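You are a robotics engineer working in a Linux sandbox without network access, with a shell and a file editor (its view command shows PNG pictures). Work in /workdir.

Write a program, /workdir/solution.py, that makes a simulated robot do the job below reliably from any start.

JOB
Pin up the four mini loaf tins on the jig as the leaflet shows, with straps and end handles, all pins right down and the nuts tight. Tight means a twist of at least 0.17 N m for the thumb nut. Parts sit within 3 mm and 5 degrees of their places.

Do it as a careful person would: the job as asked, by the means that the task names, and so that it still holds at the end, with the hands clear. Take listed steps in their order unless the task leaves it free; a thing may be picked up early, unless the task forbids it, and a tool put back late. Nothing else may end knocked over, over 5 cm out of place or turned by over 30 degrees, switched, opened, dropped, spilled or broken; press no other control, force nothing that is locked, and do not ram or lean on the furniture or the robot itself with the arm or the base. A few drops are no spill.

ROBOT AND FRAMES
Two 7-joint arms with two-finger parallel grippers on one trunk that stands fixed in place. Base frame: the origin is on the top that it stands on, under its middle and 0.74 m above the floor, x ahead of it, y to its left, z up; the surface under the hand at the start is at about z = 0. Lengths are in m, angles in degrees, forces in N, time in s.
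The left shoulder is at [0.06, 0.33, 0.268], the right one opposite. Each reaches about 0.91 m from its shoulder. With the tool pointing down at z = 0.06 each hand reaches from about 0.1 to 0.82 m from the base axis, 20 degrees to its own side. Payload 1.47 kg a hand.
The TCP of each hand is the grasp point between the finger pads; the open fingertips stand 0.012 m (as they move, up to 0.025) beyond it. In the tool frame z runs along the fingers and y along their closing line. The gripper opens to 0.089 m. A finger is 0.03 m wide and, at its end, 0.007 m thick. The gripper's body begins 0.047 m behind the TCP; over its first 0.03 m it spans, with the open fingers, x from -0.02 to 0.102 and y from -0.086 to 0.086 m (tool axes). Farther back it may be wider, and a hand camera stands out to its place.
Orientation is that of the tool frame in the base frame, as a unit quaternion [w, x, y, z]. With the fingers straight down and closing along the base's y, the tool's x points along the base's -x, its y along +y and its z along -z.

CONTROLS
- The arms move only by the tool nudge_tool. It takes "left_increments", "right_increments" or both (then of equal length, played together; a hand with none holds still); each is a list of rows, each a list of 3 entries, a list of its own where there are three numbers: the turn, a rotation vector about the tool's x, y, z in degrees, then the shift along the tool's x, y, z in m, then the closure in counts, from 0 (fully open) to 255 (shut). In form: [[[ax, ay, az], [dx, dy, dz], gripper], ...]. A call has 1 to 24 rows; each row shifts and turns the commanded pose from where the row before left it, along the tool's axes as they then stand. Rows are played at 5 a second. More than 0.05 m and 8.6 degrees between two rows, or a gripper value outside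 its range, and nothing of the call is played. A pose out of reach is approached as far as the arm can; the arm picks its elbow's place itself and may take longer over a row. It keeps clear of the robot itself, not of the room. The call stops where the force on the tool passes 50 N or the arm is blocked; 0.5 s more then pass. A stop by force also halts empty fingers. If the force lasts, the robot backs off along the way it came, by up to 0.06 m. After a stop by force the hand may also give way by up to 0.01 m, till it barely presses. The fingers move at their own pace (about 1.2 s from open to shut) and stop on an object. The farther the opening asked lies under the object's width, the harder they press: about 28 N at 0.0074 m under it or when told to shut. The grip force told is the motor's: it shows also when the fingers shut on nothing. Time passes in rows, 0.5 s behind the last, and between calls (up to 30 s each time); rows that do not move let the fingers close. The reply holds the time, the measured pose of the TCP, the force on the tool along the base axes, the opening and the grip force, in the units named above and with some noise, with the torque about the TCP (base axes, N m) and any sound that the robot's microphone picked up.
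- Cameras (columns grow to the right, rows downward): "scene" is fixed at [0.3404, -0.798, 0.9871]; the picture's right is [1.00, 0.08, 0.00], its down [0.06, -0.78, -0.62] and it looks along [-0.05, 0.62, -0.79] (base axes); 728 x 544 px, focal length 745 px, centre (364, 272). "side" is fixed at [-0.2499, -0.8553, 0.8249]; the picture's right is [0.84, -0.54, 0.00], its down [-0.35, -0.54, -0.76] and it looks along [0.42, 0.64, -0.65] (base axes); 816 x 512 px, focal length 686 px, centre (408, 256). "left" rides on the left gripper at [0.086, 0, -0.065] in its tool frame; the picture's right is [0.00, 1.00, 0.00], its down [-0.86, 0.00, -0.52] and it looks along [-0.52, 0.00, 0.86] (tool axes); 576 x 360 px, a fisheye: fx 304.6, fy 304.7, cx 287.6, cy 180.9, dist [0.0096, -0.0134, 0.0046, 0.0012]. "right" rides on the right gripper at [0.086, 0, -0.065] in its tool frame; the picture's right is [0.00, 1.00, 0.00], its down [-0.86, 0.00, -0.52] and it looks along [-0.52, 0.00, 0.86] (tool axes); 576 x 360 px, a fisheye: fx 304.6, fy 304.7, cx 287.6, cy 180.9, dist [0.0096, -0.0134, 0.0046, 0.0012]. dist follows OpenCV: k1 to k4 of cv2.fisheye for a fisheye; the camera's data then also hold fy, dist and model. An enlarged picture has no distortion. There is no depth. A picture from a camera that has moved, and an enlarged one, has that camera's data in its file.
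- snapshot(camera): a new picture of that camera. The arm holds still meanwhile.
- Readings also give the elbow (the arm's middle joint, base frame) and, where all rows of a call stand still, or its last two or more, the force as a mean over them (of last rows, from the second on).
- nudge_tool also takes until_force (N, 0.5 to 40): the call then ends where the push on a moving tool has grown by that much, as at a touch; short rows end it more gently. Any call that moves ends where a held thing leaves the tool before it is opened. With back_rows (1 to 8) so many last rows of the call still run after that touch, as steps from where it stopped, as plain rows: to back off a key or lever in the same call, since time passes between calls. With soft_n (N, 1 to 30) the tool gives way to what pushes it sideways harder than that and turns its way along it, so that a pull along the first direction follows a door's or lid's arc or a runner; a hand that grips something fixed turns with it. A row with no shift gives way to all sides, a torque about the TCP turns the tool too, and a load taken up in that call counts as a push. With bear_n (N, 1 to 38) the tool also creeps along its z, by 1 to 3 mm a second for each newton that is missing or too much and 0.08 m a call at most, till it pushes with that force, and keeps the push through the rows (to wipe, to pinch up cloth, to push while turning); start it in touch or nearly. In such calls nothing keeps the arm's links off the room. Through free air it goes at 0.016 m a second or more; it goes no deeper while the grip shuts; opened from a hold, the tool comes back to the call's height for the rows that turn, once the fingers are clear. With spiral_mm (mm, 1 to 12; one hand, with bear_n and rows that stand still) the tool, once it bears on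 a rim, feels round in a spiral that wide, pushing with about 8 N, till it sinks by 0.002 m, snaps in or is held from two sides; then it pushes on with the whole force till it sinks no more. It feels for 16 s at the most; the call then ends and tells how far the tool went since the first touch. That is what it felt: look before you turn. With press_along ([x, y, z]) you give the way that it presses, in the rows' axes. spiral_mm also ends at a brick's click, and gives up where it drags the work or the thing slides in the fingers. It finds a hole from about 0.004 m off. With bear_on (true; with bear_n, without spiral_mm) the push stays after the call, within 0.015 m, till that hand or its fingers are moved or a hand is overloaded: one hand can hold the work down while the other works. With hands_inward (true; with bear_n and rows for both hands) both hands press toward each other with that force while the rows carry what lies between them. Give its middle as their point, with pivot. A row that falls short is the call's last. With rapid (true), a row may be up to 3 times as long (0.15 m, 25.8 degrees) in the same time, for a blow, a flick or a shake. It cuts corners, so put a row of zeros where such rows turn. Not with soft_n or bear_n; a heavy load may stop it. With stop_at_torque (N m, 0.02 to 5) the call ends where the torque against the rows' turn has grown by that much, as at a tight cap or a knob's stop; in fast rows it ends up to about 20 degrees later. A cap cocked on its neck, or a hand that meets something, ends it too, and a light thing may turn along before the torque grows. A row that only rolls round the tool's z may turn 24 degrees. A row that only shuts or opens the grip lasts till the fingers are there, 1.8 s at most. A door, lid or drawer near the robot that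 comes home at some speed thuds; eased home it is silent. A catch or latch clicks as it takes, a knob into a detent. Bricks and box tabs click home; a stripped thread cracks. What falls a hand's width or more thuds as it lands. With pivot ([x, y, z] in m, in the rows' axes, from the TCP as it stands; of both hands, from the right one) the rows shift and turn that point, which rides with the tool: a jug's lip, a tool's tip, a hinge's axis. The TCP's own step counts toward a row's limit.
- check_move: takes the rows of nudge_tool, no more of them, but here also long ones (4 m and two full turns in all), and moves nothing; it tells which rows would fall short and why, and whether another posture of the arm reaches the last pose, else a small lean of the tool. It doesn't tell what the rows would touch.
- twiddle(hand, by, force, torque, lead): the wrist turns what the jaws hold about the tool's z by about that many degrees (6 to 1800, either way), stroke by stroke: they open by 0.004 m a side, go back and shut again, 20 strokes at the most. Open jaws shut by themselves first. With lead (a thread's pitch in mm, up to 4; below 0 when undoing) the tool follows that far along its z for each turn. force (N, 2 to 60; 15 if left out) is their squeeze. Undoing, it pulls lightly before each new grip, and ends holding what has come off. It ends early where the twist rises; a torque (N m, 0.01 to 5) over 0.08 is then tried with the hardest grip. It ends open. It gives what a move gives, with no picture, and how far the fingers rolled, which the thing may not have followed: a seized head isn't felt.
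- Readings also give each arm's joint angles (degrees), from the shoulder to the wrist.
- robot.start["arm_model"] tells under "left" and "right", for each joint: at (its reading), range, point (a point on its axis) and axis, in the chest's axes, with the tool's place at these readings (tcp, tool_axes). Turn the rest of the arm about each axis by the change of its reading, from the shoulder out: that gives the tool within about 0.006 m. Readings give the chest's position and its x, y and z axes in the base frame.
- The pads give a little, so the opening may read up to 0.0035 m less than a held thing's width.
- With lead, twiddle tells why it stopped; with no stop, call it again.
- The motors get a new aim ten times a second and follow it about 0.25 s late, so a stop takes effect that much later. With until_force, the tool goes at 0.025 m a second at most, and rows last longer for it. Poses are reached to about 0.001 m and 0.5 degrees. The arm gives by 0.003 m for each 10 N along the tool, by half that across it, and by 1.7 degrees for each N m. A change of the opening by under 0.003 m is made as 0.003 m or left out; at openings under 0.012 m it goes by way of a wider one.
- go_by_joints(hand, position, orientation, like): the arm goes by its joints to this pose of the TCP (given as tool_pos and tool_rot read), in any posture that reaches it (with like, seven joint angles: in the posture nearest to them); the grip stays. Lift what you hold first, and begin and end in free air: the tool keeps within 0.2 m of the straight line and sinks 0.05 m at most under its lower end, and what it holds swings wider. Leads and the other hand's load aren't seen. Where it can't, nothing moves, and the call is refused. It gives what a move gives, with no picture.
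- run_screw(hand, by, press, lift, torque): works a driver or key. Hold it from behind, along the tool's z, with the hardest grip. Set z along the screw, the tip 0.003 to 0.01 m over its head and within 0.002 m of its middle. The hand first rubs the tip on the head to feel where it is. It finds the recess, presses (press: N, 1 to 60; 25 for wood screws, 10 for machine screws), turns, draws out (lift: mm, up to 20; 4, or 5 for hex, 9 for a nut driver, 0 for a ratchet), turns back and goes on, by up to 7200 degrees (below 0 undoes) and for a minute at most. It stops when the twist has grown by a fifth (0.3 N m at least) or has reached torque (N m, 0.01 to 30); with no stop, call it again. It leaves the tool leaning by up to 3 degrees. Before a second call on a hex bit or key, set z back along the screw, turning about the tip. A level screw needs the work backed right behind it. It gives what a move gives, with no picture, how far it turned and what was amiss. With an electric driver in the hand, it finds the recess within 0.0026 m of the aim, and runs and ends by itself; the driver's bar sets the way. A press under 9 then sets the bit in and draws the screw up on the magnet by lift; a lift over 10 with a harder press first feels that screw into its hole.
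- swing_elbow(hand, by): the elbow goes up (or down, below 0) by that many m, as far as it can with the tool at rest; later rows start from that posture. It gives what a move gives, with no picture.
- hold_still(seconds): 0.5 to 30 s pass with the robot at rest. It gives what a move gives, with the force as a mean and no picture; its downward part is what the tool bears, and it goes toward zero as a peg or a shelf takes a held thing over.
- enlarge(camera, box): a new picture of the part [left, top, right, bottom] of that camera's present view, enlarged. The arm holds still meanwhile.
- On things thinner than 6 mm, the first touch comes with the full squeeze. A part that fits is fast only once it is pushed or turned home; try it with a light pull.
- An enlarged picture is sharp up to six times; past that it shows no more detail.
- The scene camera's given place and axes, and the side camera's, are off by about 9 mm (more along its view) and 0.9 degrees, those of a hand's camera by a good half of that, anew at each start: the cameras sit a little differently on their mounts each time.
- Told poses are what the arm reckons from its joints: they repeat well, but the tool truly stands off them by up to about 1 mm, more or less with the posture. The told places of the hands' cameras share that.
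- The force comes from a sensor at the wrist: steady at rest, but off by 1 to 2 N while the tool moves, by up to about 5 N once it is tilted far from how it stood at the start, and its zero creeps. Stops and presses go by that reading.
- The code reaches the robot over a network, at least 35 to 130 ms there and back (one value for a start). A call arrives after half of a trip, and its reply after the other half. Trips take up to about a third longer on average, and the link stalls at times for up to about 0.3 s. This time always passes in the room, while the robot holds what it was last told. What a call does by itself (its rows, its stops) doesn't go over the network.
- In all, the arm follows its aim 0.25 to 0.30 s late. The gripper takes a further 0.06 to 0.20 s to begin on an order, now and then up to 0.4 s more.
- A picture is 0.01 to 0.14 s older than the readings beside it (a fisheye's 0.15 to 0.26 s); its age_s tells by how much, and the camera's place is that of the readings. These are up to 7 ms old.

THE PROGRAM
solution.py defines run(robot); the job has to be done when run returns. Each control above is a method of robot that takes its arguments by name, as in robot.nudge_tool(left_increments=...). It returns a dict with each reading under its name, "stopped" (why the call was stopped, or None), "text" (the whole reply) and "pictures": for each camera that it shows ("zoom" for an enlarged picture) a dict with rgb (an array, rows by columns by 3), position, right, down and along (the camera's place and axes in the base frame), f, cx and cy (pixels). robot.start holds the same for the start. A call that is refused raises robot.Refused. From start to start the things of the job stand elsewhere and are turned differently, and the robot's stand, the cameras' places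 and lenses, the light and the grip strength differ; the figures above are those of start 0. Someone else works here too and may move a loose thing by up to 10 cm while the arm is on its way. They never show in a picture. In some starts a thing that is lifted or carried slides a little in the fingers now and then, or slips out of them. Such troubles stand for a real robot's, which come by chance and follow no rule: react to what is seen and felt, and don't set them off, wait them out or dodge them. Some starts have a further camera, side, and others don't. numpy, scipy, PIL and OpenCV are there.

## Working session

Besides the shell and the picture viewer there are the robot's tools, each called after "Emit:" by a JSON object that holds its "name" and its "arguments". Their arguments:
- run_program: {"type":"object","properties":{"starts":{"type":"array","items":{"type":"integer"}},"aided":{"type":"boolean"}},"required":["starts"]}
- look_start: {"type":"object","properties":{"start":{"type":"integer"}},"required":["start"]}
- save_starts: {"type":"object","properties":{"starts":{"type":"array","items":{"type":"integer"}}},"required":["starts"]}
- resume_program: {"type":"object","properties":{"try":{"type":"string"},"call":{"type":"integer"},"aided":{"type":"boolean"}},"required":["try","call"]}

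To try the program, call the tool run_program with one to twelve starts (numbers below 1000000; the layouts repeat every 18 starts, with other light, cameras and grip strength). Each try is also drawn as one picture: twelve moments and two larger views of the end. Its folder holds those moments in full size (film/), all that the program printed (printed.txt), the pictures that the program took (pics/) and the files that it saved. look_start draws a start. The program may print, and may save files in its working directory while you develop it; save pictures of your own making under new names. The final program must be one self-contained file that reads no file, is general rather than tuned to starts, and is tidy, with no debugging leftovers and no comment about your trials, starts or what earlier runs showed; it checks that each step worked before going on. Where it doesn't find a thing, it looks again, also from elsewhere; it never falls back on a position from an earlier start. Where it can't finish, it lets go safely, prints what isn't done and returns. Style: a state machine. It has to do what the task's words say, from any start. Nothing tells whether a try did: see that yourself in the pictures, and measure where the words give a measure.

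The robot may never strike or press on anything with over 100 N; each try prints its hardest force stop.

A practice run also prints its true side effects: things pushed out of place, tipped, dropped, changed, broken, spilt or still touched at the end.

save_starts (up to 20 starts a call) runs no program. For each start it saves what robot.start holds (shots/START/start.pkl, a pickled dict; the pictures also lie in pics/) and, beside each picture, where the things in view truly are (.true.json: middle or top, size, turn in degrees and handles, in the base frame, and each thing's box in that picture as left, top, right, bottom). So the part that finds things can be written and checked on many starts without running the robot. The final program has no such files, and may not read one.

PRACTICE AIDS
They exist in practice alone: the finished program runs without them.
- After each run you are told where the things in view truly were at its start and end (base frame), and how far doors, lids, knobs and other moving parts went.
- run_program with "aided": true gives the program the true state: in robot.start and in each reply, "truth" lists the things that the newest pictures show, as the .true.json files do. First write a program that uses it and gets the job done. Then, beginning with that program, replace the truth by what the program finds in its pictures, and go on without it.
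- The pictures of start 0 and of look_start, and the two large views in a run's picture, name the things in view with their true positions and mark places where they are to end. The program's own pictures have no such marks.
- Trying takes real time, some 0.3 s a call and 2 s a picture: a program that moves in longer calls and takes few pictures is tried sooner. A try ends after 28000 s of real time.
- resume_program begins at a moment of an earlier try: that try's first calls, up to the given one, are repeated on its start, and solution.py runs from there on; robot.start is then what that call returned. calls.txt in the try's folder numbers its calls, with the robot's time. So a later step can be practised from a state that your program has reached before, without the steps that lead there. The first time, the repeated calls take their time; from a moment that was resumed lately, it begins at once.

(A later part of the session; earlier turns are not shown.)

```bash
cd /workdir; ls -la . src w runs; cat src/10_geometry.py src/20_view.py
```

```text
.:
total 40
drwxr-xr-x  8 agent agent 4096 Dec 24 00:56 .
drwxr-xr-x 22 root  root  4096 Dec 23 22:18 ..
drwxr-xr-x  2 agent agent 4096 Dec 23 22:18 pics
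drwxr-xr-x 13 agent agent 4096 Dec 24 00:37 runs
drwxr-xr-x 20 agent agent 4096 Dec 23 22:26 shots
-rw-r--r--  1 agent agent 5619 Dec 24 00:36 solution.py
drwxr-xr-x  2 agent agent 4096 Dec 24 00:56 src
drwxr-xr-x  3 agent agent 4096 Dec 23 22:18 start0
drwxr-xr-x  2 agent agent 4096 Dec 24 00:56 w

runs:
total 52
drwxr-xr-x 13 agent agent 4096 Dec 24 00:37 .
drwxr-xr-x  8 agent agent 4096 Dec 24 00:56 ..
drwxr-xr-x  4 agent agent 4096 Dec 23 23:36 002_start0
drwxr-xr-x  4 agent agent 4096 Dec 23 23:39 003_start0
drwxr-xr-x  3 agent agent 4096 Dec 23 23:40 004_start1
drwxr-xr-x  4 agent agent 4096 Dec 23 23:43 005_start0
drwxr-xr-x  4 agent agent 4096 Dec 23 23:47 006_start0
drwxr-xr-x  4 agent agent 4096 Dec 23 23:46 006_start1
drwxr-xr-x  4 agent agent 4096 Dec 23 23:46 006_start11
drwxr-xr-x  4 agent agent 4096 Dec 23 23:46 006_start14
drwxr-xr-x  4 agent agent 4096 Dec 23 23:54 007_start4
drwxr-xr-x  4 agent agent 4096 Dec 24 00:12 008_start4
drwxr-xr-x  4 agent agent 4096 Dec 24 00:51 009_start4

src:
total 40
drwxr-xr-x 2 agent agent 4096 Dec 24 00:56 .
drwxr-xr-x 8 agent agent 4096 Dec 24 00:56 ..
-rw-r--r-- 1 agent agent 2254 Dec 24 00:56 10_geometry.py
-rw-r--r-- 1 agent agent 8724 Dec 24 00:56 20_view.py
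-rw-r--r-- 1 agent agent 7235 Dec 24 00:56 30_hand.py
-rw-r--r-- 1 agent agent 4188 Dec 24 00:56 40_jig.py

w:
total 13244
drwxr-xr-x 2 agent agent    4096 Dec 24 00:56 .
drwxr-xr-x 8 agent agent    4096 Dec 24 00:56 ..
-rw-r--r-- 1 agent agent 3106751 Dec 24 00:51 a.png
-rw-r--r-- 1 agent agent 2336990 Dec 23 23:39 b.png
-rw-r--r-- 1 agent agent    2330 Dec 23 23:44 ba.py
-rw-r--r-- 1 agent agent    1491 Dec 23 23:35 base.py
-rw-r--r-- 1 agent agent    3558 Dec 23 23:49 exp.py
-rw-r--r-- 1 agent agent     529 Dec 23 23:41 logrobot.py
-rw-r--r-- 1 agent agent     556 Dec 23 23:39 mont.py
-rw-r--r-- 1 agent agent    1980 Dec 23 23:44 rd.py
-rw-r--r-- 1 agent agent 4117254 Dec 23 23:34 scenes0.png
-rw-r--r-- 1 agent agent 3956071 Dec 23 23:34 scenes1.png
-rw-r--r-- 1 agent agent    1020 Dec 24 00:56 t1.py
import numpy as np
import cv2
from scipy.optimize import least_squares
from scipy.spatial.transform import Rotation

# ---------------------------------------------------------------------------
# Geometry.  A pose is a 4x4 matrix; lengths are in metres, angles in degrees.
# ---------------------------------------------------------------------------


def wrap(angle, period=360.0):
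    return (angle + period / 2) % period - period / 2


def pose(position=(0, 0, 0), turn=(0, 0, 0)):
    """A pose from a position and a rotation vector."""
    result = np.eye(4)
    result[:3, :3] = Rotation.from_rotvec(turn, degrees=True).as_matrix()
    result[:3, 3] = position
    return result


def flat(x, y, z=0.0, yaw=0.0):
    return pose((x, y, z), (0, 0, yaw))


def shifted(start, x=0.0, y=0.0, z=0.0):
    """The pose moved along the base's axes."""
    return pose((x, y, z)) @ start


def at_height(start, z):
    return shifted(start, z=z - start[2, 3])


def inverse(matrix):
    return np.linalg.inv(matrix)


def apply(matrix, points):
    return np.asarray(points, float) @ matrix[:3, :3].T + matrix[:3, 3]


def turn_of(matrix):
    return Rotation.from_matrix(matrix[:3, :3]).as_rotvec(degrees=True)


def bearing(vector):
    return np.degrees(np.arctan2(vector[1], vector[0]))


def yaw_of(matrix):
    """Heading of a pose's x axis, read off its (nearly level) y axis."""
    return bearing(matrix[:3, 1]) - 90 * np.sign(matrix[2, 2])


def lean_of(matrix):
    """Angle between a pose's z axis and the vertical line."""
    return np.degrees(np.arccos(min(1.0, abs(matrix[2, 2]))))


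def gap(a, b):
    """Level distance between two poses."""
    return np.linalg.norm(a[:2, 3] - b[:2, 3])


def fingers_down(position, facing, tilt=0.0):
    """A tool pose with the camera towards `facing`, raised by `tilt`."""
    return flat(*position, facing) @ pose(turn=(0, -tilt, 0)) @ pose(turn=(180, 0, 0))


def fingertip_reach(opening):
    """How far the fingertips stand beyond the TCP."""
    return np.interp(opening, [0, 0.015, 0.03, 0.045, 0.06, 0.075, 0.089],
                     [0.0245, 0.0254, 0.0252, 0.0238, 0.0212, 0.0175, 0.0125])


class Setback(Exception):
    """A step did not work; the state machine decides how to go on."""


# ---------------------------------------------------------------------------
# Pictures and outline fitting
# ---------------------------------------------------------------------------

CAMERA_MOUNT = (pose((0.086, 0, -0.0648), (0, -31.13, 0)) @ pose(turn=(0, 0, 90)))


def colour_channels(rgb):
    """Log brightness, log red/green and log green/blue."""
    r, g, b = np.moveaxis(np.log(rgb.astype(np.float32) + 14), -1, 0)
    return np.stack([(r + g + b) / 3, r - g, g - b], -1)


def edge_field(channels, blur, floor):
    """Edge directions as doubled-angle vectors whose length saturates at 1."""
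    smooth = cv2.GaussianBlur(channels * np.float32([1, 1.5, 1.5]), (0, 0), blur)
    dx = cv2.Sobel(smooth, cv2.CV_32F, 1, 0) / 8
    dy = cv2.Sobel(smooth, cv2.CV_32F, 0, 1) / 8
    xx, yy, xy = (dx * dx).sum(-1), (dy * dy).sum(-1), (dx * dy).sum(-1)
    return np.stack([xx - yy, 2 * xy], -1) / (xx + yy + floor ** 2)[..., None]


def lookup(image, pixels):
    """Bilinear samples of an image at pixels of any leading shape."""
    flat_pixels = pixels.reshape(-1, 2).astype(np.float32)
    count = len(flat_pixels)
    rows = np.zeros((-(-count // 2048) * 2048, 2), np.float32)
    rows[:count] = flat_pixels
    values = cv2.remap(image, rows.reshape(-1, 2048, 2), None, cv2.INTER_LINEAR,
                       borderMode=cv2.BORDER_REPLICATE)
    return values.reshape(len(rows), -1)[:count].reshape(*pixels.shape[:-1], -1)


def project(lens, points):
    """Pixels of points that are given in the camera's own frame."""
    x, y, z = np.moveaxis(points, -1, 0)
    if lens.get("model") == "fisheye":
        radius = np.maximum(np.hypot(x, y), 1e-9)
        angle = np.arctan2(radius, z)
        scale = angle * np.polyval([*lens["dist"][::-1], 1], np.minimum(angle, 1.3) ** 2) / radius
    else:
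        scale = 1 / np.maximum(z, 1e-4)
    return np.stack([lens["f"] * x * scale + lens["cx"],
                     lens.get("fy", lens["f"]) * y * scale + lens["cy"]], -1)


class View:
    """A hand camera's picture with the tool's pose at that moment."""

    def __init__(self, picture, tool, mount):
        self.lens = picture
        self.tool = tool
        self.camera = tool @ mount
        self.channels = colour_channels(picture["rgb"])
        self._fields = {}

    @property
    def eye(self):
        return self.camera[:3, 3]

    def pixels(self, points):
        return project(self.lens, (points - self.eye) @ self.camera[:3, :3])

    def shows(self, pixels, margin=2):
        rows, columns = self.channels.shape[:2]
        return ((pixels >= margin) & (pixels <= [columns - 1 - margin, rows - 1 - margin])).all(-1)

    def pixel_size(self, point):
        return np.linalg.norm(point - self.eye) / self.lens["f"]

    def colours(self, points):
        return lookup(self.channels, self.pixels(points))

    def field(self, blur):
        if blur not in self._fields:
            self._fields[blur] = edge_field(self.channels, blur, 0.022 / blur)
        return self._fields[blur]

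    def plan(self, frame, half_x, half_y, step):
        """The picture redrawn on a pose's xy plane: colours, points, coverage."""
        x, y = np.meshgrid(np.arange(-half_x, half_x + step / 2, step),
                           np.arange(-half_y, half_y + step / 2, step))
        points = apply(frame, np.stack([x, y, np.zeros_like(x)], -1))
        pixels = self.pixels(points)
        return lookup(self.channels, pixels), points, self.shows(pixels)


def circle(x, y, z, radius, count=24, weight=1.0, start=0.0, sweep=360.0):
    """Outline samples: rows of point (3), tangent (3) and weight."""
    a = np.radians(start + sweep * (np.arange(count) + 0.5) / count)
    one = np.ones(count)
    return np.stack([x + radius * np.cos(a), y + radius * np.sin(a), z * one,
                     -np.sin(a), np.cos(a), 0 * one, weight * one], -1)


def line(first, last, count=12, weight=0.3):
    first, last = np.array(first, float), np.array(last, float)
    points = first + np.linspace(0, 1, count)[:, None] * (last - first)
    tangent = (last - first) / np.linalg.norm(last - first)
    return np.hstack([points, np.tile([*tangent, weight], (count, 1))])


def trace(view, outline, places):
    """Pixels and unit normals of an outline at one pose or a stack of them."""
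    axes = np.swapaxes(places[..., :3, :3], -1, -2)
    points = outline[:, :3] @ axes + places[..., None, :3, 3]
    pixels = view.pixels(points)
    along = view.pixels(points + 1e-4 * outline[:, 3:6] @ axes) - pixels
    along /= np.linalg.norm(along, axis=-1, keepdims=True) + 1e-12
    return pixels, along[..., ::-1] * [1, -1]


def support(view, outline, places, blur=1.2):
    """How well the picture's edges follow an outline, from about 0 to 1."""
    pixels, normals = trace(view, outline, places)
    nx, ny = normals[..., 0], normals[..., 1]
    field = lookup(view.field(blur), pixels)
    agreement = field[..., 0] * (nx * nx - ny * ny) + field[..., 1] * 2 * nx * ny
    seen = view.shows(pixels)
    return (np.maximum(agreement, -0.3) * seen).sum(-1) / np.maximum(seen.sum(-1), 0.5 * len(outline))


def nearest_edges(view, pixels, normals, reach):
    """Offsets along the normals to the best edge within reach, and its strength."""
    steps = np.arange(-np.ceil(reach) - 2, np.ceil(reach) + 2.1, 0.5)
    across = pixels[:, None] + steps[:, None] * normals[:, None]
    along = normals[:, None, ::-1] * [1, -1]
    profile = sum(lookup(view.channels, across + k * along) for k in (-1, 0, 1)) / 3
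    slope = np.linalg.norm((profile[:, 4:] - profile[:, :-4]) * [1, 1.5, 1.5], axis=-1)
    steps = steps[2:-2]
    peaks = (slope[:, 1:-1] >= slope[:, :-2]) & (slope[:, 1:-1] >= slope[:, 2:])
    strength = slope[:, 1:-1] ** 2 / (slope[:, 1:-1] ** 2 + 0.1 ** 2)
    merit = peaks * strength * np.exp(-0.5 * (steps[1:-1] / reach) ** 2)
    best = merit.argmax(1)
    rows = np.arange(len(pixels))
    before, top, after = (slope[rows, best + k] for k in range(3))
    fine = np.clip(0.5 * (before - after) / (before - 2 * top + after - 1e-9), -0.5, 0.5)
    return steps[best + 1] + 0.5 * fine, merit[rows, best] * view.shows(pixels)


def fit(view, outline, place, spread, reach, prior=None):
    """Refines a pose until the outline lies on the picture's edges.

    spread: how far the pose may be from `prior` (three lengths, three angles,
    in its own axes).  reach: how far from the outline edges are sought.
    """
    prior = place if prior is None else prior
    spread = np.maximum(spread, 1e-7)
    relative = inverse(prior) @ place
    state = np.r_[relative[:3, 3], turn_of(relative)] / spread

    def placed(values):
        return prior @ pose(values[:3] * spread[:3], values[3:] * spread[3:])

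    reach = max(reach / view.pixel_size(apply(place, outline[:, :3].mean(0))), 1.5)
    for _ in range(7):
        pixels, normals = trace(view, outline, placed(state))
        offsets, strength = nearest_edges(view, pixels, normals, reach)
        slopes = np.stack([((view.pixels(apply(placed(state + 1e-3 * unit), outline[:, :3])) - pixels)
                            * normals).sum(-1) / 1e-3 for unit in np.eye(6)], -1)
        change = np.zeros(6)
        for _ in range(4):
            misfit = (offsets - slopes @ change) / (0.4 * reach)
            weights = outline[:, 6] * strength / (1 + misfit ** 2)
            change = np.linalg.solve(slopes.T * weights @ slopes + np.eye(6),
                                     slopes.T * weights @ offsets - state)
        state = state + change
        reach = max(0.65 * reach, 1.5)
    return placed(state)


def shifts(reach, step):
    """A square grid of level shifts, as poses."""
    steps = np.arange(-reach, reach + step / 2, step)
    grid = np.tile(np.eye(4), (len(steps) ** 2, 1, 1))
    grid[:, 0, 3], grid[:, 1, 3] = (a.ravel() for a in np.meshgrid(steps, steps))
    return grid


def locate(view, outline, place, reach, turn=0.0):
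    """Finds an outline near an expected pose in its plane: (pose, support)."""
    size = view.pixel_size(apply(place, outline[:, :3].mean(0)))
    step = max(size, reach / 20)
    tries = place @ shifts(reach, step)
    best = tries[support(view, outline, tries, 1.2 if step < 1.6 * size else 2.4).argmax()]
    found = fit(view, outline, best, (0.003, 0.003, 0, 0, 0, turn), max(1.5 * step, 0.0005))
    return found, support(view, outline, found)


def peaks(response, least, window):
    """Rows and columns of a map's local maxima, the strongest first."""
    tops = (response >= cv2.dilate(response, np.ones((window, window)))) & (response > least)
    rows, columns = np.nonzero(tops)
    order = np.argsort(-response[rows, columns])
    return list(zip(rows[order], columns[order]))
```

```bash
cd /workdir; cat src/30_hand.py src/40_jig.py; cat w/logrobot.py w/rd.py w/mont.py w/t1.py; nproc; free -g
```

```text
# ---------------------------------------------------------------------------
# One arm with its gripper and camera
# ---------------------------------------------------------------------------

OPEN = 0.089
STILL = [0.0, 0.0, 0.0]


class Hand:
    def __init__(self, robot, side):
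        self.robot = robot
        self.side = side
        self.reading = robot.start
        self.lens = robot.start["pictures"][side]
        self.shoulder = np.array(robot.start["arm_model"][side]["point"][0][:2])
        self.mount = CAMERA_MOUNT
        self.jig = None
        self.closure = self.counts(self.read("width"))
        self.aim = self.measured()
        self.samples = 1

    # -- readings ------------------------------------------------------------

    def read(self, name):
        return self.reading[f"{self.side}_{name}"]

    def measured(self):
        w, x, y, z = self.read("tool_rot")
        return pose(self.read("tool_pos"), Rotation.from_quat([x, y, z, w]).as_rotvec(degrees=True))

    def radius(self, place):
        return np.linalg.norm(place[:2, 3] - self.shoulder)

    def heading(self, place):
        return bearing(place[:2, 3] - self.shoulder)

    def twist(self, tool):
        """Roughly the last joint's angle that a tool pose needs."""
        return wrap(yaw_of(tool) - self.heading(tool))

    def twist_now(self):
        joint = self.read("joint angles")[6] * (1 if self.side == "left" else -1)
        return joint + wrap(self.twist(self.aim) - joint)

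    # -- paths ---------------------------------------------------------------

    def path(self, stops, step, turn_step):
        """Poses through the stops, turning the way that the wrist allows and
        passing round the arm's own foot."""
        poses, start, twist = [], self.aim, self.twist_now()
        for goal in stops:
            turn = wrap(yaw_of(goal) - yaw_of(start))
            swing = wrap(self.heading(goal) - self.heading(start))
            if abs(twist + turn - swing) > 180 and abs(turn) + abs(swing) > 25:
                turn -= 360 * np.sign(twist + turn - swing)
            twist += turn - swing
            axes = pose(turn=turn_of(start))
            lean = turn_of(inverse(flat(0, 0, 0, turn) @ axes) @ goal)
            way = goal[:3, 3] - start[:3, 3]
            count = int(np.ceil(max(np.linalg.norm(way) / step, 1e-6,
                                    (abs(turn) + np.linalg.norm(lean)) / turn_step)))
            least = min(self.radius(start), self.radius(goal), 0.25)
            for share in np.arange(1, count + 1) / count:
                point = start[:3, 3] + share * way
                out = point[:2] - self.shoulder
                point[:2] = self.shoulder + out * max(1, least / np.linalg.norm(out))
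                poses.append(flat(*point, share * turn) @ axes @ pose(turn=share * lean))
            start = goal
        return poses

    def rows(self, poses):
        steps = [inverse(a) @ b for a, b in zip([self.aim] + poses, poses)]
        return [[turn_of(s).tolist(), s[:3, 3].tolist(), self.closure] for s in steps]

    def can_pass(self, stops):
        """Asks the robot whether the arm gets through these poses."""
        for coarseness in (1, 1.5, 2.2):
            poses = self.path(stops, 0.12 * coarseness, 50 * coarseness)
            if len(poses) <= 24:
                try:
                    reply = self.robot.check_move(**{f"{self.side}_increments": self.rows(poses)})
                except self.robot.Refused:
                    return False
                return "fall short" not in reply["text"]
        return False

    # -- moves ---------------------------------------------------------------

    def play(self, poses, **options):
        """Plays poses as rows and keeps track of the commanded pose; returns
        why the robot stopped, or None."""
        for first in range(0, len(poses), 24):
            batch, start = poses[first:first + 24], self.aim
            self.reading = self.robot.nudge_tool(
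                **{f"{self.side}_increments": self.rows(batch)}, **options)
            stopped, measured = self.reading["stopped"], self.measured()
            way = batch[-1][:3, 3] - start[:3, 3]
            if stopped and "row's line" in stopped and np.linalg.norm(way[:2]) < 0.003:
                share = np.clip((measured[2, 3] - start[2, 3]) / (way[2] + 1e-9), 0, 1)
                self.aim = at_height(batch[min(int(share * len(batch)), len(batch) - 1)], measured[2, 3])
            elif stopped or "bear_n" in options or "soft_n" in options:
                self.adopt()
            else:
                self.aim = batch[-1]
            if stopped:
                return stopped
        return None

    def adopt(self):
        self.aim, self.samples = self.measured(), 1

    def move(self, *stops, step=0.04, settle=0):
        """A move through free air."""
        poses = self.path(stops, step, 8.0)
        stopped = self.play(poses + poses[-1:] * settle)
        error = inverse(self.aim) @ self.measured()
        if stopped or np.linalg.norm(error[:3, 3]) > 0.004 or np.linalg.norm(turn_of(error)) > 2:
            self.adopt()
            raise Setback(f"the {self.side} arm did not get there ({stopped or 'out of reach'})")
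        # The joints move in small steps; averaging finds the commanded pose.
        self.samples = min(self.samples + 1, 5)
        self.aim = self.aim @ pose(error[:3, 3] / self.samples, turn_of(error) / self.samples)

    def feel(self, goal, force, step=0.003):
        """Moves straight until a touch; returns how far short of the goal it ended."""
        self.play(self.path([goal], step, 2.0), until_force=force)
        return np.linalg.norm(goal[:3, 3] - self.aim[:3, 3])

    @staticmethod
    def counts(opening):
        return int(np.clip(round((0.0892 - opening) / 0.000352), 0, 255))

    def open_to(self, opening):
        if self.closure != self.counts(opening):
            self.closure = self.counts(opening)
            self.play([self.aim])

    def shut(self):
        self.closure = 255
        self.play([self.aim])
        return self.read("width")

    # -- camera --------------------------------------------------------------

    def view_of(self, picture):
        axes = np.eye(4)
        axes[:3, :3] = np.stack([picture["right"], picture["down"], picture["along"]], -1)
        tool = pose(self.read("tool_pos"), turn_of(axes @ inverse(CAMERA_MOUNT)))
        return View(picture, tool, self.mount)

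    def snapshot(self):
        return self.view_of(self.robot.snapshot(camera=self.side)["pictures"][self.side])

    def look(self, points, margin=12):
        """An enlarged picture that takes in the given points."""
        pixels = project(self.lens, apply(inverse(self.measured() @ self.mount), points))
        size = np.array(self.lens["rgb"].shape[1::-1])
        low, high = np.clip(pixels.min(0) - margin, 0, size), np.clip(pixels.max(0) + margin, 0, size)
        side = np.minimum(max(*(high - low), 100), size)
        corner = np.clip((low + high - side) / 2, 0, size - side)
        box = [int(v) for v in (*corner, *(corner + side))]
        return self.view_of(self.robot.enlarge(camera=self.side, box=box)["pictures"]["zoom"])


# ---------------------------------------------------------------------------
# The jig.  Its frame lies on the bench under its middle: x across it, away
# from the robot, y along it.
# ---------------------------------------------------------------------------

FORMER_TOP = 0.0585
FORMERS = (-0.117, -0.039, 0.039, 0.117)
ROWS = (-0.032, 0.032)
STUDS = (-0.176, 0.176)
FORMER_HOLES = np.array([(x, y, FORMER_TOP) for y in FORMERS for x in ROWS])
FORMER_HOLE_RADIUS = 0.0028


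def spot_jig(view):
    """The jig's rough pose from its row of bright wooden blocks: (pose, match)."""
    step = 0.004
    x, y = np.meshgrid(np.arange(-0.06, 0.061, step), np.arange(-0.2, 0.201, step))
    pattern = np.zeros(x.shape, np.float32)
    for middle, half in [(f, 0.019) for f in FORMERS] + [(s, 0.013) for s in STUDS]:
        pattern[(abs(y - middle) <= half) & (abs(x) <= 0.047)] = 1
    pattern = cv2.GaussianBlur(pattern, (0, 0), 1)
    best = None, -1
    for yaw in range(-90, 90, 2):
        colours, points, seen = view.plan(flat(*view.eye[:2], FORMER_TOP, yaw), 0.6, 0.6, step)
        glow = np.exp(colours[..., 0] / 2) * (colours[..., 1] + colours[..., 2])
        glow = np.where(seen, glow, np.median(glow[seen])).astype(np.float32)
        match = cv2.matchTemplate(glow, pattern, cv2.TM_CCOEFF_NORMED)
        match[cv2.matchTemplate(np.float32(seen), np.ones_like(pattern), cv2.TM_CCORR)
              < 0.9 * pattern.size] = 0
        row, column = np.unravel_index(match.argmax(), match.shape)
        if match[row, column] > best[1]:
            middle = points[row + pattern.shape[0] // 2, column + pattern.shape[1] // 2]
            best = flat(*middle[:2], 0, yaw), match[row, column]
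    return best


def sight_former_holes(view, jig, reach):
    """The formers' holes in a picture, as (place on the jig, pixel) pairs."""
    near = [hole for hole in FORMER_HOLES
            if view.shows(view.pixels(apply(jig, hole)), 8) and clear_of_fingers(view, apply(jig, hole))]
    if len(near) < 3:
        return []
    outline = np.vstack([circle(*hole, FORMER_HOLE_RADIUS, 12) for hole in near])
    best, best_support = None, 0.2
    for yaw in ((-3, -1.5, 0, 1.5, 3) if reach > 0.01 else (0,)):
        place, score = locate(view, outline, jig @ flat(0, 0, 0, yaw), reach, 2)
        if score > best_support:
            best, best_support = place, score
    sightings = []
    for hole in near if best is not None else []:
        place, score = locate(view, circle(0, 0, 0, FORMER_HOLE_RADIUS), best @ pose(hole), 0.0025)
        if score > 0.6:
            sightings.append((hole, view.pixels(place[:3, 3])))
    return sightings


def clear_of_fingers(view, points, opening=OPEN):
    """Whether the lines of sight to points pass the fingers."""
    eye = apply(inverse(view.tool), view.eye)
    rays = apply(inverse(view.tool), points) - eye
    x, y, z = np.moveaxis(eye + np.linspace(0.3, 1, 30).reshape(-1, *[1] * rays.ndim) * rays, -1, 0)
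    tip = fingertip_reach(opening)
    thickness = 0.009 + np.clip(tip - 0.02 - z, 0, 0.03)
    return ~((abs(x) < 0.017) & (z < tip + 0.001)
             & (abs(y) > opening / 2 - 0.001) & (abs(y) < opening / 2 + thickness)).any(0)


def solve_mount(shots, jig):
    """The camera's true mount and the jig's pose from sightings of its holes:
    (mount, jig, typical misfit)."""
    spread = np.array([0.005] * 3 + [0.7] * 3 + [0.03, 0.03, 0.0004, 5])

    def unpack(values):
        v = values * spread
        return pose(v[:3]) @ CAMERA_MOUNT @ pose(turn=v[3:6]), jig @ flat(*v[6:])

    def misfits(values):
        mount, place = unpack(values)
        result = []
        for view, sightings in shots:
            holes, pixels = (np.array(column) for column in zip(*sightings))
            points = apply(inverse(view.tool @ mount) @ place, holes)
            result.append(((project(view.lens, points) - pixels) * points[:, 2:] / view.lens["f"]).ravel())
        return np.concatenate(result)

    solution = least_squares(lambda v: np.r_[misfits(v) / 0.0002, v], np.zeros(10),
                             loss="soft_l1", f_scale=2.0)
    return (*unpack(solution.x), np.sqrt(np.mean(misfits(solution.x) ** 2)))
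class LogRobot:
    def __init__(s,r):
        s.r=r; s.start=r.start; s.Refused=r.Refused; s.log=[('start',{},s.strip(r.start),time.time())]
    def strip(s,d):
        d=dict(d); d['pictures']={k:{a:(b if a!='rgb' else cv2.imencode('.png',b)[1]) for a,b in p.items()} for k,p in d.get('pictures',{}).items()}; return d
    def __getattr__(s,n):
        def f(**k):
            d=getattr(s.r,n)(**k); s.log.append((n,k,s.strip(d),time.time())); return d
        return f
    def save(s): pickle.dump(s.log,open('log.pkl','wb'))
import pickle, numpy as np, cv2
from scipy.spatial.transform import Rotation as Rot
np.set_printoptions(precision=4,suppress=True,linewidth=200)
def q2R(q): return Rot.from_quat([q[1],q[2],q[3],q[0]]).as_matrix()
def load(path):
    log=pickle.load(open(path,'rb'))
    for e in log:
        for p in e[2].get('pictures',{}).values(): p['rgb']=cv2.imdecode(p['rgb'],1)
    return log
def proj(c,P,dr=(0,0,0),dt=(0,0,0)):
    C=Rot.from_matrix(np.array([c['right'],c['down'],c['along']]).T).as_matrix()
    Mnom=Rot.from_euler('zxy',[90,0,-31.13],degrees=True).as_matrix()
    pos=c['position']+C@Mnom.T@np.array(dt); C=C@Rot.from_rotvec(dr,degrees=True).as_matrix()
    q=(P-pos)@C
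    if c.get('model')=='fisheye':
        r=np.hypot(q[...,0],q[...,1]); th=np.arctan2(r,q[...,2]); k=c['dist']
        d=th*(1+k[0]*th**2+k[1]*th**4+k[2]*th**6+k[3]*th**8)/np.maximum(r,1e-9)
        return np.stack([c['f']*q[...,0]*d+c['cx'],c['fy']*q[...,1]*d+c['cy']],-1)
    return np.stack([c['f']*q[...,0]/q[...,2]+c['cx'],c['f']*q[...,1]/q[...,2]+c['cy']],-1)
def ortho(c,x0,x1,y0,y1,z,res,grid=0.05,**k):
    X,Y=np.meshgrid(np.arange(x0,x1,res),np.arange(y1,y0,-res))
    uv=proj(c,np.stack([X,Y,np.full_like(X,z)],-1),**k).astype(np.float32)
    im=cv2.remap(c['rgb'],uv[...,0],uv[...,1],cv2.INTER_LINEAR)
    if grid:
        for x in np.arange(np.ceil(x0/grid)*grid,x1,grid):
            u=int(round((x-x0)/res)); im[::4,min(u,im.shape[1]-1)]=(0,255,0); cv2.putText(im,'%.3g'%round(x,4),(u+2,10),0,0.35,(255,255,0))
        for y in np.arange(np.ceil(y0/grid)*grid,y1,grid):
            v=int(round((y1-y)/res)); im[min(v,im.shape[0]-1),::4]=(0,255,0); cv2.putText(im,'%.3g'%round(y,4),(2,v-2),0,0.35,(255,255,0))
    return im
def save(n,im): cv2.imwrite(n,np.ascontiguousarray(im[...,::-1]))
def pic(path):
    import json
    c={k:(np.array(v) if isinstance(v,list) else v) for k,v in json.load(open(path[:-4]+'.json')).items()}; c['rgb']=cv2.imread(path)[...,::-1].copy(); return c
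import sys
from PIL import Image, ImageDraw
out,cols,scale=sys.argv[1],int(sys.argv[2]),float(sys.argv[3]); fs=sys.argv[4:]
ims=[Image.open(f).convert('RGB') for f in fs]
ims=[i.resize((int(i.width*scale),int(i.height*scale)),Image.LANCZOS) for i in ims]
w=max(i.width for i in ims);h=max(i.height for i in ims)
W=Image.new('RGB',(w*cols,h*((len(ims)+cols-1)//cols)))
d=ImageDraw.Draw(W)
for k,i in enumerate(ims):
    W.paste(i,((k%cols)*w,(k//cols)*h)); d.text(((k%cols)*w+3,(k//cols)*h+3),'/'.join(fs[k].split('/')[-3::2]),fill=(255,255,0))
W.save(out)
import sys,glob,time; sys.path.insert(0,'/workdir/w')
import rd
for f in sorted(glob.glob('/workdir/src/[1-4]*.py')): exec(open(f).read())
log=rd.load('/workdir/runs/005_start0/log.pkl')
class R: start=log[0][2]
h=Hand(R,'left'); jig=flat(0.305,-0.045,0,1); shots=[]
for n,k,d,t in log:
    if 'left_tool_pos' in d: h.reading=d
    if n=='enlarge':
        t0=time.time(); v=h.view_of(d['pictures']['zoom']); s=sight_former_holes(v,jig,0.018 if len(shots)<2 else 0.006)
        if len(s)>=3:
            shots.append((v,s)); h.mount,jig2,rms=solve_mount(shots,at_height(jig,0)); jig=jig2
        print(len(s),(h.mount-CAMERA_MOUNT)[:3,3]*1000,turn_of(inverse(CAMERA_MOUNT)@h.mount),jig[:3,3],round(yaw_of(jig),2),round(rms*1000,3),round(time.time()-t0,2))
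import pickle
for i in range(0,18,2):
    d=pickle.load(open(f'/workdir/shots/{i}/start.pkl','rb')); p=d['pictures']['left']
    R.start=d; h=Hand(R,'left'); t0=time.time(); j,m=spot_jig(h.view_of(p)); print(i,j[:2,3],yaw_of(j),round(m,2),round(time.time()-t0,2))
2
               total        used        free      shared  buff/cache   available
Mem:               3           0           3           0           0           3
Swap:              0           0           0
```

View /workdir/start0/pics/000_scene.png

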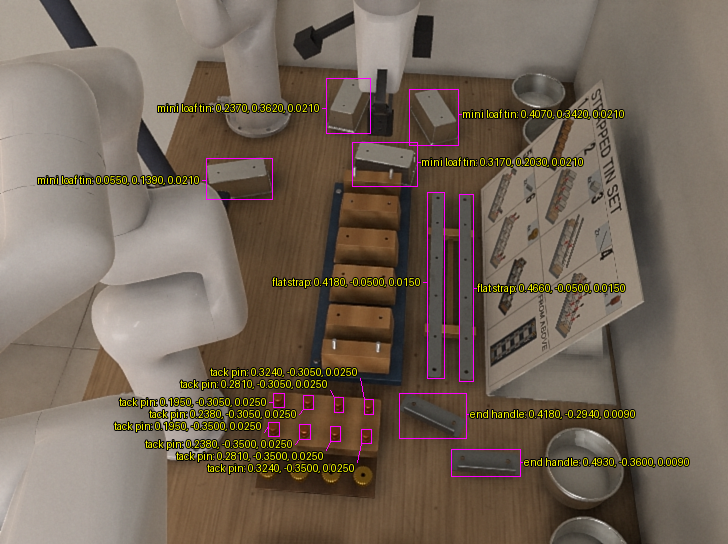

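```bash
cd /workdir; cat w/exp.py w/base.py; cat solution.py | tail -50; ls shots/0 shots/0/pics; ls runs/007_start4/pics | head -80
```

```text
import numpy as np, cv2, pickle, time
from scipy.spatial.transform import Rotation as Rot
np.set_printoptions(precision=4,suppress=True,linewidth=200)
UP=np.array([0,0,1.])
def rz(a): return Rot.from_euler('z',a,degrees=True).as_matrix()
def wrap(a,p=360.): return (a+p/2)%p-p/2
def frame(psi,tilt=0.): return rz(psi)@Rot.from_euler('y',-tilt,degrees=True).as_matrix()@np.diag([1.,-1,-1])
def facing(R): return np.degrees(np.arctan2(R[0,1],-R[1,1]))
def q2R(q): return Rot.from_quat([q[1],q[2],q[3],q[0]]).as_matrix()
class Hand:
    def __init__(s,robot,side,g=0):
        s.robot=robot; s.side=side; s.last=robot.start; s.g=g
        s.sh=np.array([0.06,0.33 if side=='left' else -0.33]); s.sync()
    def rd(s,k): return s.last[s.side+'_'+k]
    def sync(s): s.p=np.array(s.rd('tool_pos')); s.R=q2R(s.rd('tool_rot')); s.n=1
    def head(s,p): d=p[:2]-s.sh; return np.degrees(np.arctan2(d[1],d[0]))
    def path(s,p,R,step,astep=8):
        j7=s.rd('joint angles')[6]*(1 if s.side=='left' else -1)
        a0=facing(s.R); h0=s.head(s.p); h1=s.head(p)
        rel0=j7+wrap(a0-h0-j7); rel1=wrap(facing(R)-h1); turn=h1-h0+rel1-rel0
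        if abs(wrap(turn))<20: turn=wrap(turn)
        L0=rz(-a0)@s.R; L1=rz(-facing(R))@R; rv=Rot.from_matrix(L0.T@L1).as_rotvec()
        n=max(1,int(np.ceil(max(np.linalg.norm(p-s.p)/step,np.hypot(turn,np.degrees(np.linalg.norm(rv)))/astep))))
        rmin=min(np.linalg.norm(p[:2]-s.sh),np.linalg.norm(s.p[:2]-s.sh),0.25)
        out=[]
        for t in np.arange(1,n+1)/n:
            q=s.p+t*(p-s.p); d=q[:2]-s.sh; r=np.linalg.norm(d)
            if r<rmin-0.005: q[:2]=s.sh+d/r*rmin
            out.append((q,rz(a0+t*turn)@L0@Rot.from_rotvec(t*rv).as_matrix()))
        return out
    def rows(s,poses):
        rows=[];p,R=s.p,s.R
        for q,S in poses:
            rows.append([Rot.from_matrix(R.T@S).as_rotvec(degrees=True).tolist(),(R.T@(q-p)).tolist(),s.g]); p,R=q,S
        return rows
    def go(s,p,R=None,step=0.035,tag='',**kw):
        p=np.array(p,float); R=s.R if R is None else R
        poses=s.path(p,R,step)
        for i in range(0,len(poses),24):
            s.last=s.robot.nudge_tool(**{s.side+'_increments':s.rows(poses[i:i+24])},**kw)
            s.p,s.R=poses[i:i+24][-1]
            if s.last['stopped']: break
        s.after(kw,tag); return s.last
    def after(s,kw,tag):
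        m=np.array(s.rd('tool_pos')); err=m-s.p
        if s.last['stopped'] or 'bear_n' in kw or np.linalg.norm(err)>0.003: s.sync()
        else:
            s.n=min(s.n+1,4); s.p=s.p+err/s.n
            s.R=s.R@Rot.from_rotvec(Rot.from_matrix(s.R.T@q2R(s.rd('tool_rot'))).as_rotvec()/s.n).as_matrix()
        if tag or np.linalg.norm(err)>0.003 or s.last['stopped']: s.show(tag,err)
    def show(s,tag,err=0):
        extra=[k+(': '+str(v) if v is not True else '') for k,v in s.last.items() if not any(k.startswith(x) for x in ('left_','right_','chest','text','truth','pictures','stopped')) and k!='t' and 'joints allow' not in k]
        print(tag,'t',s.last['t'],s.rd('tool_pos'),'err',np.round(np.array(err)*1000,1),'F',s.rd('wrist_force'),'M',s.rd('moment'),'w',s.rd('width'),s.rd('grip_force'),s.last['stopped'] or '',extra or '')
    def still(s,n=1,tag='',**kw):
        s.last=s.robot.nudge_tool(**{s.side+'_increments':[[[0,0,0],[0,0,0],s.g]]*n},**kw); s.after(kw,tag); return s.last
    def grip(s,w,tag=''):
        s.g=int(np.clip(round((0.0892-w)/0.000352),0,255)) if w>0 else 255
        return s.still(1,tag)
    def zoom(s,box=(138,60,438,360)): return s.robot.enlarge(camera=s.side,box=list(box))
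import numpy as np, cv2, pickle, time
from scipy.spatial.transform import Rotation as Rot
from PIL import Image

def q2R(q): return Rot.from_quat([q[1],q[2],q[3],q[0]]).as_matrix()
def down(yaw=0.0, pitch=0.0):
    R0=np.diag([-1.,1,-1])
    return Rot.from_euler('z',yaw,degrees=True).as_matrix()@Rot.from_euler('y',pitch,degrees=True).as_matrix()@R0
class Arm:
    def __init__(s,robot,side):
        s.r=robot; s.side=side; s.last=robot.start; s.sync(); s.g=0
    def sync(s):
        s.p=np.array(s.last[s.side+'_tool_pos']); s.R=q2R(s.last[s.side+'_tool_rot'])
    def rows(s,p,R,step=0.04,astep=8,g=None):
        g=s.g if g is None else g
        rv=Rot.from_matrix(s.R.T@R).as_rotvec(degrees=True)
        n=max(1,int(np.ceil(np.linalg.norm(p-s.p)/step)),int(np.ceil(np.linalg.norm(rv)/astep)))
        rows=[];Rc=s.R
        for i in range(n):
            rows.append([(rv/n).tolist(),(Rc.T@(p-s.p)/n).tolist(),g])
            Rc=Rc@Rot.from_rotvec(rv/n,degrees=True).as_matrix()
        return rows
    def go(s,p,R=None,step=0.04,g=None,**kw):
        p=np.array(p,float); R=s.R if R is None else R
        rows=s.rows(p,R,step,g=g)
        if g is not None: s.g=g
        for i in range(0,len(rows),24):
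            s.last=s.r.nudge_tool(**{s.side+'_increments':rows[i:i+24]},**kw)
            if s.last['stopped']: print('stopped',s.last['stopped']); break
        s.sync()
        print(s.side,'go',p,'->',s.p,s.last['t'],list(s.last.get('pictures',{})))
        return s.last
    def after(s,kw,tag):
        m=np.array(s.rd('tool_pos')); err=m-s.p
        if s.last['stopped'] or 'bear_n' in kw or np.linalg.norm(err)>0.003: s.sync()
        else:
            s.n=min(s.n+1,4); s.p=s.p+err/s.n
            s.R=s.R@Rot.from_rotvec(Rot.from_matrix(s.R.T@q2R(s.rd('tool_rot'))).as_rotvec()/s.n).as_matrix()
        if tag or np.linalg.norm(err)>0.003 or s.last['stopped']: s.show(tag,err)
    def show(s,tag,err=0):
        extra=[k+(': '+str(v) if v is not True else '') for k,v in s.last.items() if not any(k.startswith(x) for x in ('left_','right_','chest','text','truth','pictures','stopped')) and k!='t' and 'joints allow' not in k]
        print(tag,'t',s.last['t'],s.rd('tool_pos'),'err',np.round(np.array(err)*1000,1),'F',s.rd('wrist_force'),'M',s.rd('moment'),'w',s.rd('width'),s.rd('grip_force'),s.last['stopped'] or '',extra or '')
    def still(s,n=1,tag='',**kw):
        s.last=s.robot.nudge_tool(**{s.side+'_increments':[[[0,0,0],[0,0,0],s.g]]*n},**kw); s.after(kw,tag); return s.last
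    def grip(s,w,tag=''):
        s.g=int(np.clip(round((0.0892-w)/0.000352),0,255)) if w>0 else 255
        return s.still(1,tag)
    def zoom(s,box=(138,60,438,360)): return s.robot.enlarge(camera=s.side,box=list(box))
class LogRobot:
    def __init__(s,r):
        s.r=r; s.start=r.start; s.Refused=r.Refused; s.log=[('start',{},s.strip(r.start),time.time())]
    def strip(s,d):
        d=dict(d); d['pictures']={k:{a:(b if a!='rgb' else cv2.imencode('.png',b)[1]) for a,b in p.items()} for k,p in d.get('pictures',{}).items()}; return d
    def __getattr__(s,n):
        def f(**k):
            d=getattr(s.r,n)(**k); s.log.append((n,k,s.strip(d),time.time())); return d
        return f
    def save(s): pickle.dump(s.log,open('log.pkl','wb'))
def run(robot):
    robot=LogRobot(robot)
    try: main(robot)
    finally: robot.save()
def main(robot):
    y0=0.25
    L=Hand(robot,'left',215)
    L.grip(0.010); L.go([0.195,-0.106,0.075],frame(0)); L.go([0.195,-0.106,0.04],step=0.002,until_force=3,tag='nut top'); L.go([0.195,-0.106,0.12])
    for k,(dx,dy,ox) in enumerate(((0.032,-0.176,0),(-0.032,-0.176,0.002))):
        c=np.array([0.324-0.043*k,-0.106,0.0255+0.022])
        L.grip(0.038); L.go([L.p[0],L.p[1],0.14]); L.go([c[0],c[1],0.14],frame(0)); L.go(c+0.03*UP); L.zoom((188,120,388,320))
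        L.go(c,step=0.015,until_force=5,tag='at nut'); L.grip(0,'grip nut'); L.go(c+0.03*UP,step=0.01,tag='lifted'); L.go(c+0.09*UP); L.zoom((208,150,368,310))
        d=np.array([0.3005+dx+ox,y0+dy,c[2]-0.004+0.065])
        L.go([d[0],d[1],0.14]); L.go(d+0.02*UP,tag='hover'); L.zoom((208,150,368,310))
        L.go(d,step=0.002,until_force=3,tag='touch'); 
        L.still(2,'spiral',bear_n=8,spiral_mm=3); L.zoom((208,150,368,310))
        for i in range(4):
            L.last=robot.twiddle(hand='left',by=1800,lead=1.0,torque=0.25,force=15); L.sync(); L.show('twiddle'); 
            print([l for l in L.last['text'].split('\n') if not l.startswith(('left_','right_','chest'))])
            L.g=int((0.0892-L.rd('width'))/0.000352)
            L.zoom((208,150,368,310))
            if L.last['stopped'] or 'twist' in L.last['text']: break
        L.grip(0.04); L.go([L.p[0],L.p[1],0.15]); L.zoom((188,100,388,300))
    robot.enlarge(camera='scene',box=[400,280,520,400])
shots/0:
pics
start.pkl

shots/0/pics:
000_left.json
000_left.png
000_left.true.json
000_right.json
000_right.png
000_right.true.json
000_scene.json
000_scene.png
000_scene.true.json
000_side.json
000_side.png
000_side.true.json
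000_left.json
000_left.png
000_right.json
000_right.png
000_scene.json
000_scene.png
000_side.json
000_side.png
038_zoom.json
038_zoom.png
043_zoom.json
043_zoom.png
047_zoom.json
047_zoom.png
052_zoom.json
052_zoom.png
057_zoom.json
057_zoom.png
062_zoom.json
062_zoom.png
066_zoom.json
066_zoom.png
071_zoom.json
071_zoom.png
075_zoom.json
075_zoom.png
080_zoom.json
080_zoom.png
084_zoom.json
084_zoom.png
089_zoom.json
089_zoom.png
094_zoom.json
094_zoom.png
098_zoom.json
098_zoom.png
102_zoom.json
102_zoom.png
107_zoom.json
107_zoom.png
111_zoom.json
111_zoom.png
116_zoom.json
116_zoom.png
119_zoom.json
119_zoom.png
120_zoom.json
120_zoom.png
125_zoom.json
125_zoom.png
129_zoom.json
129_zoom.png
134_zoom.json
134_zoom.png
137_zoom.json
137_zoom.png
138_zoom.json
138_zoom.png
143_zoom.json
143_zoom.png
144_zoom.json
144_zoom.png
```

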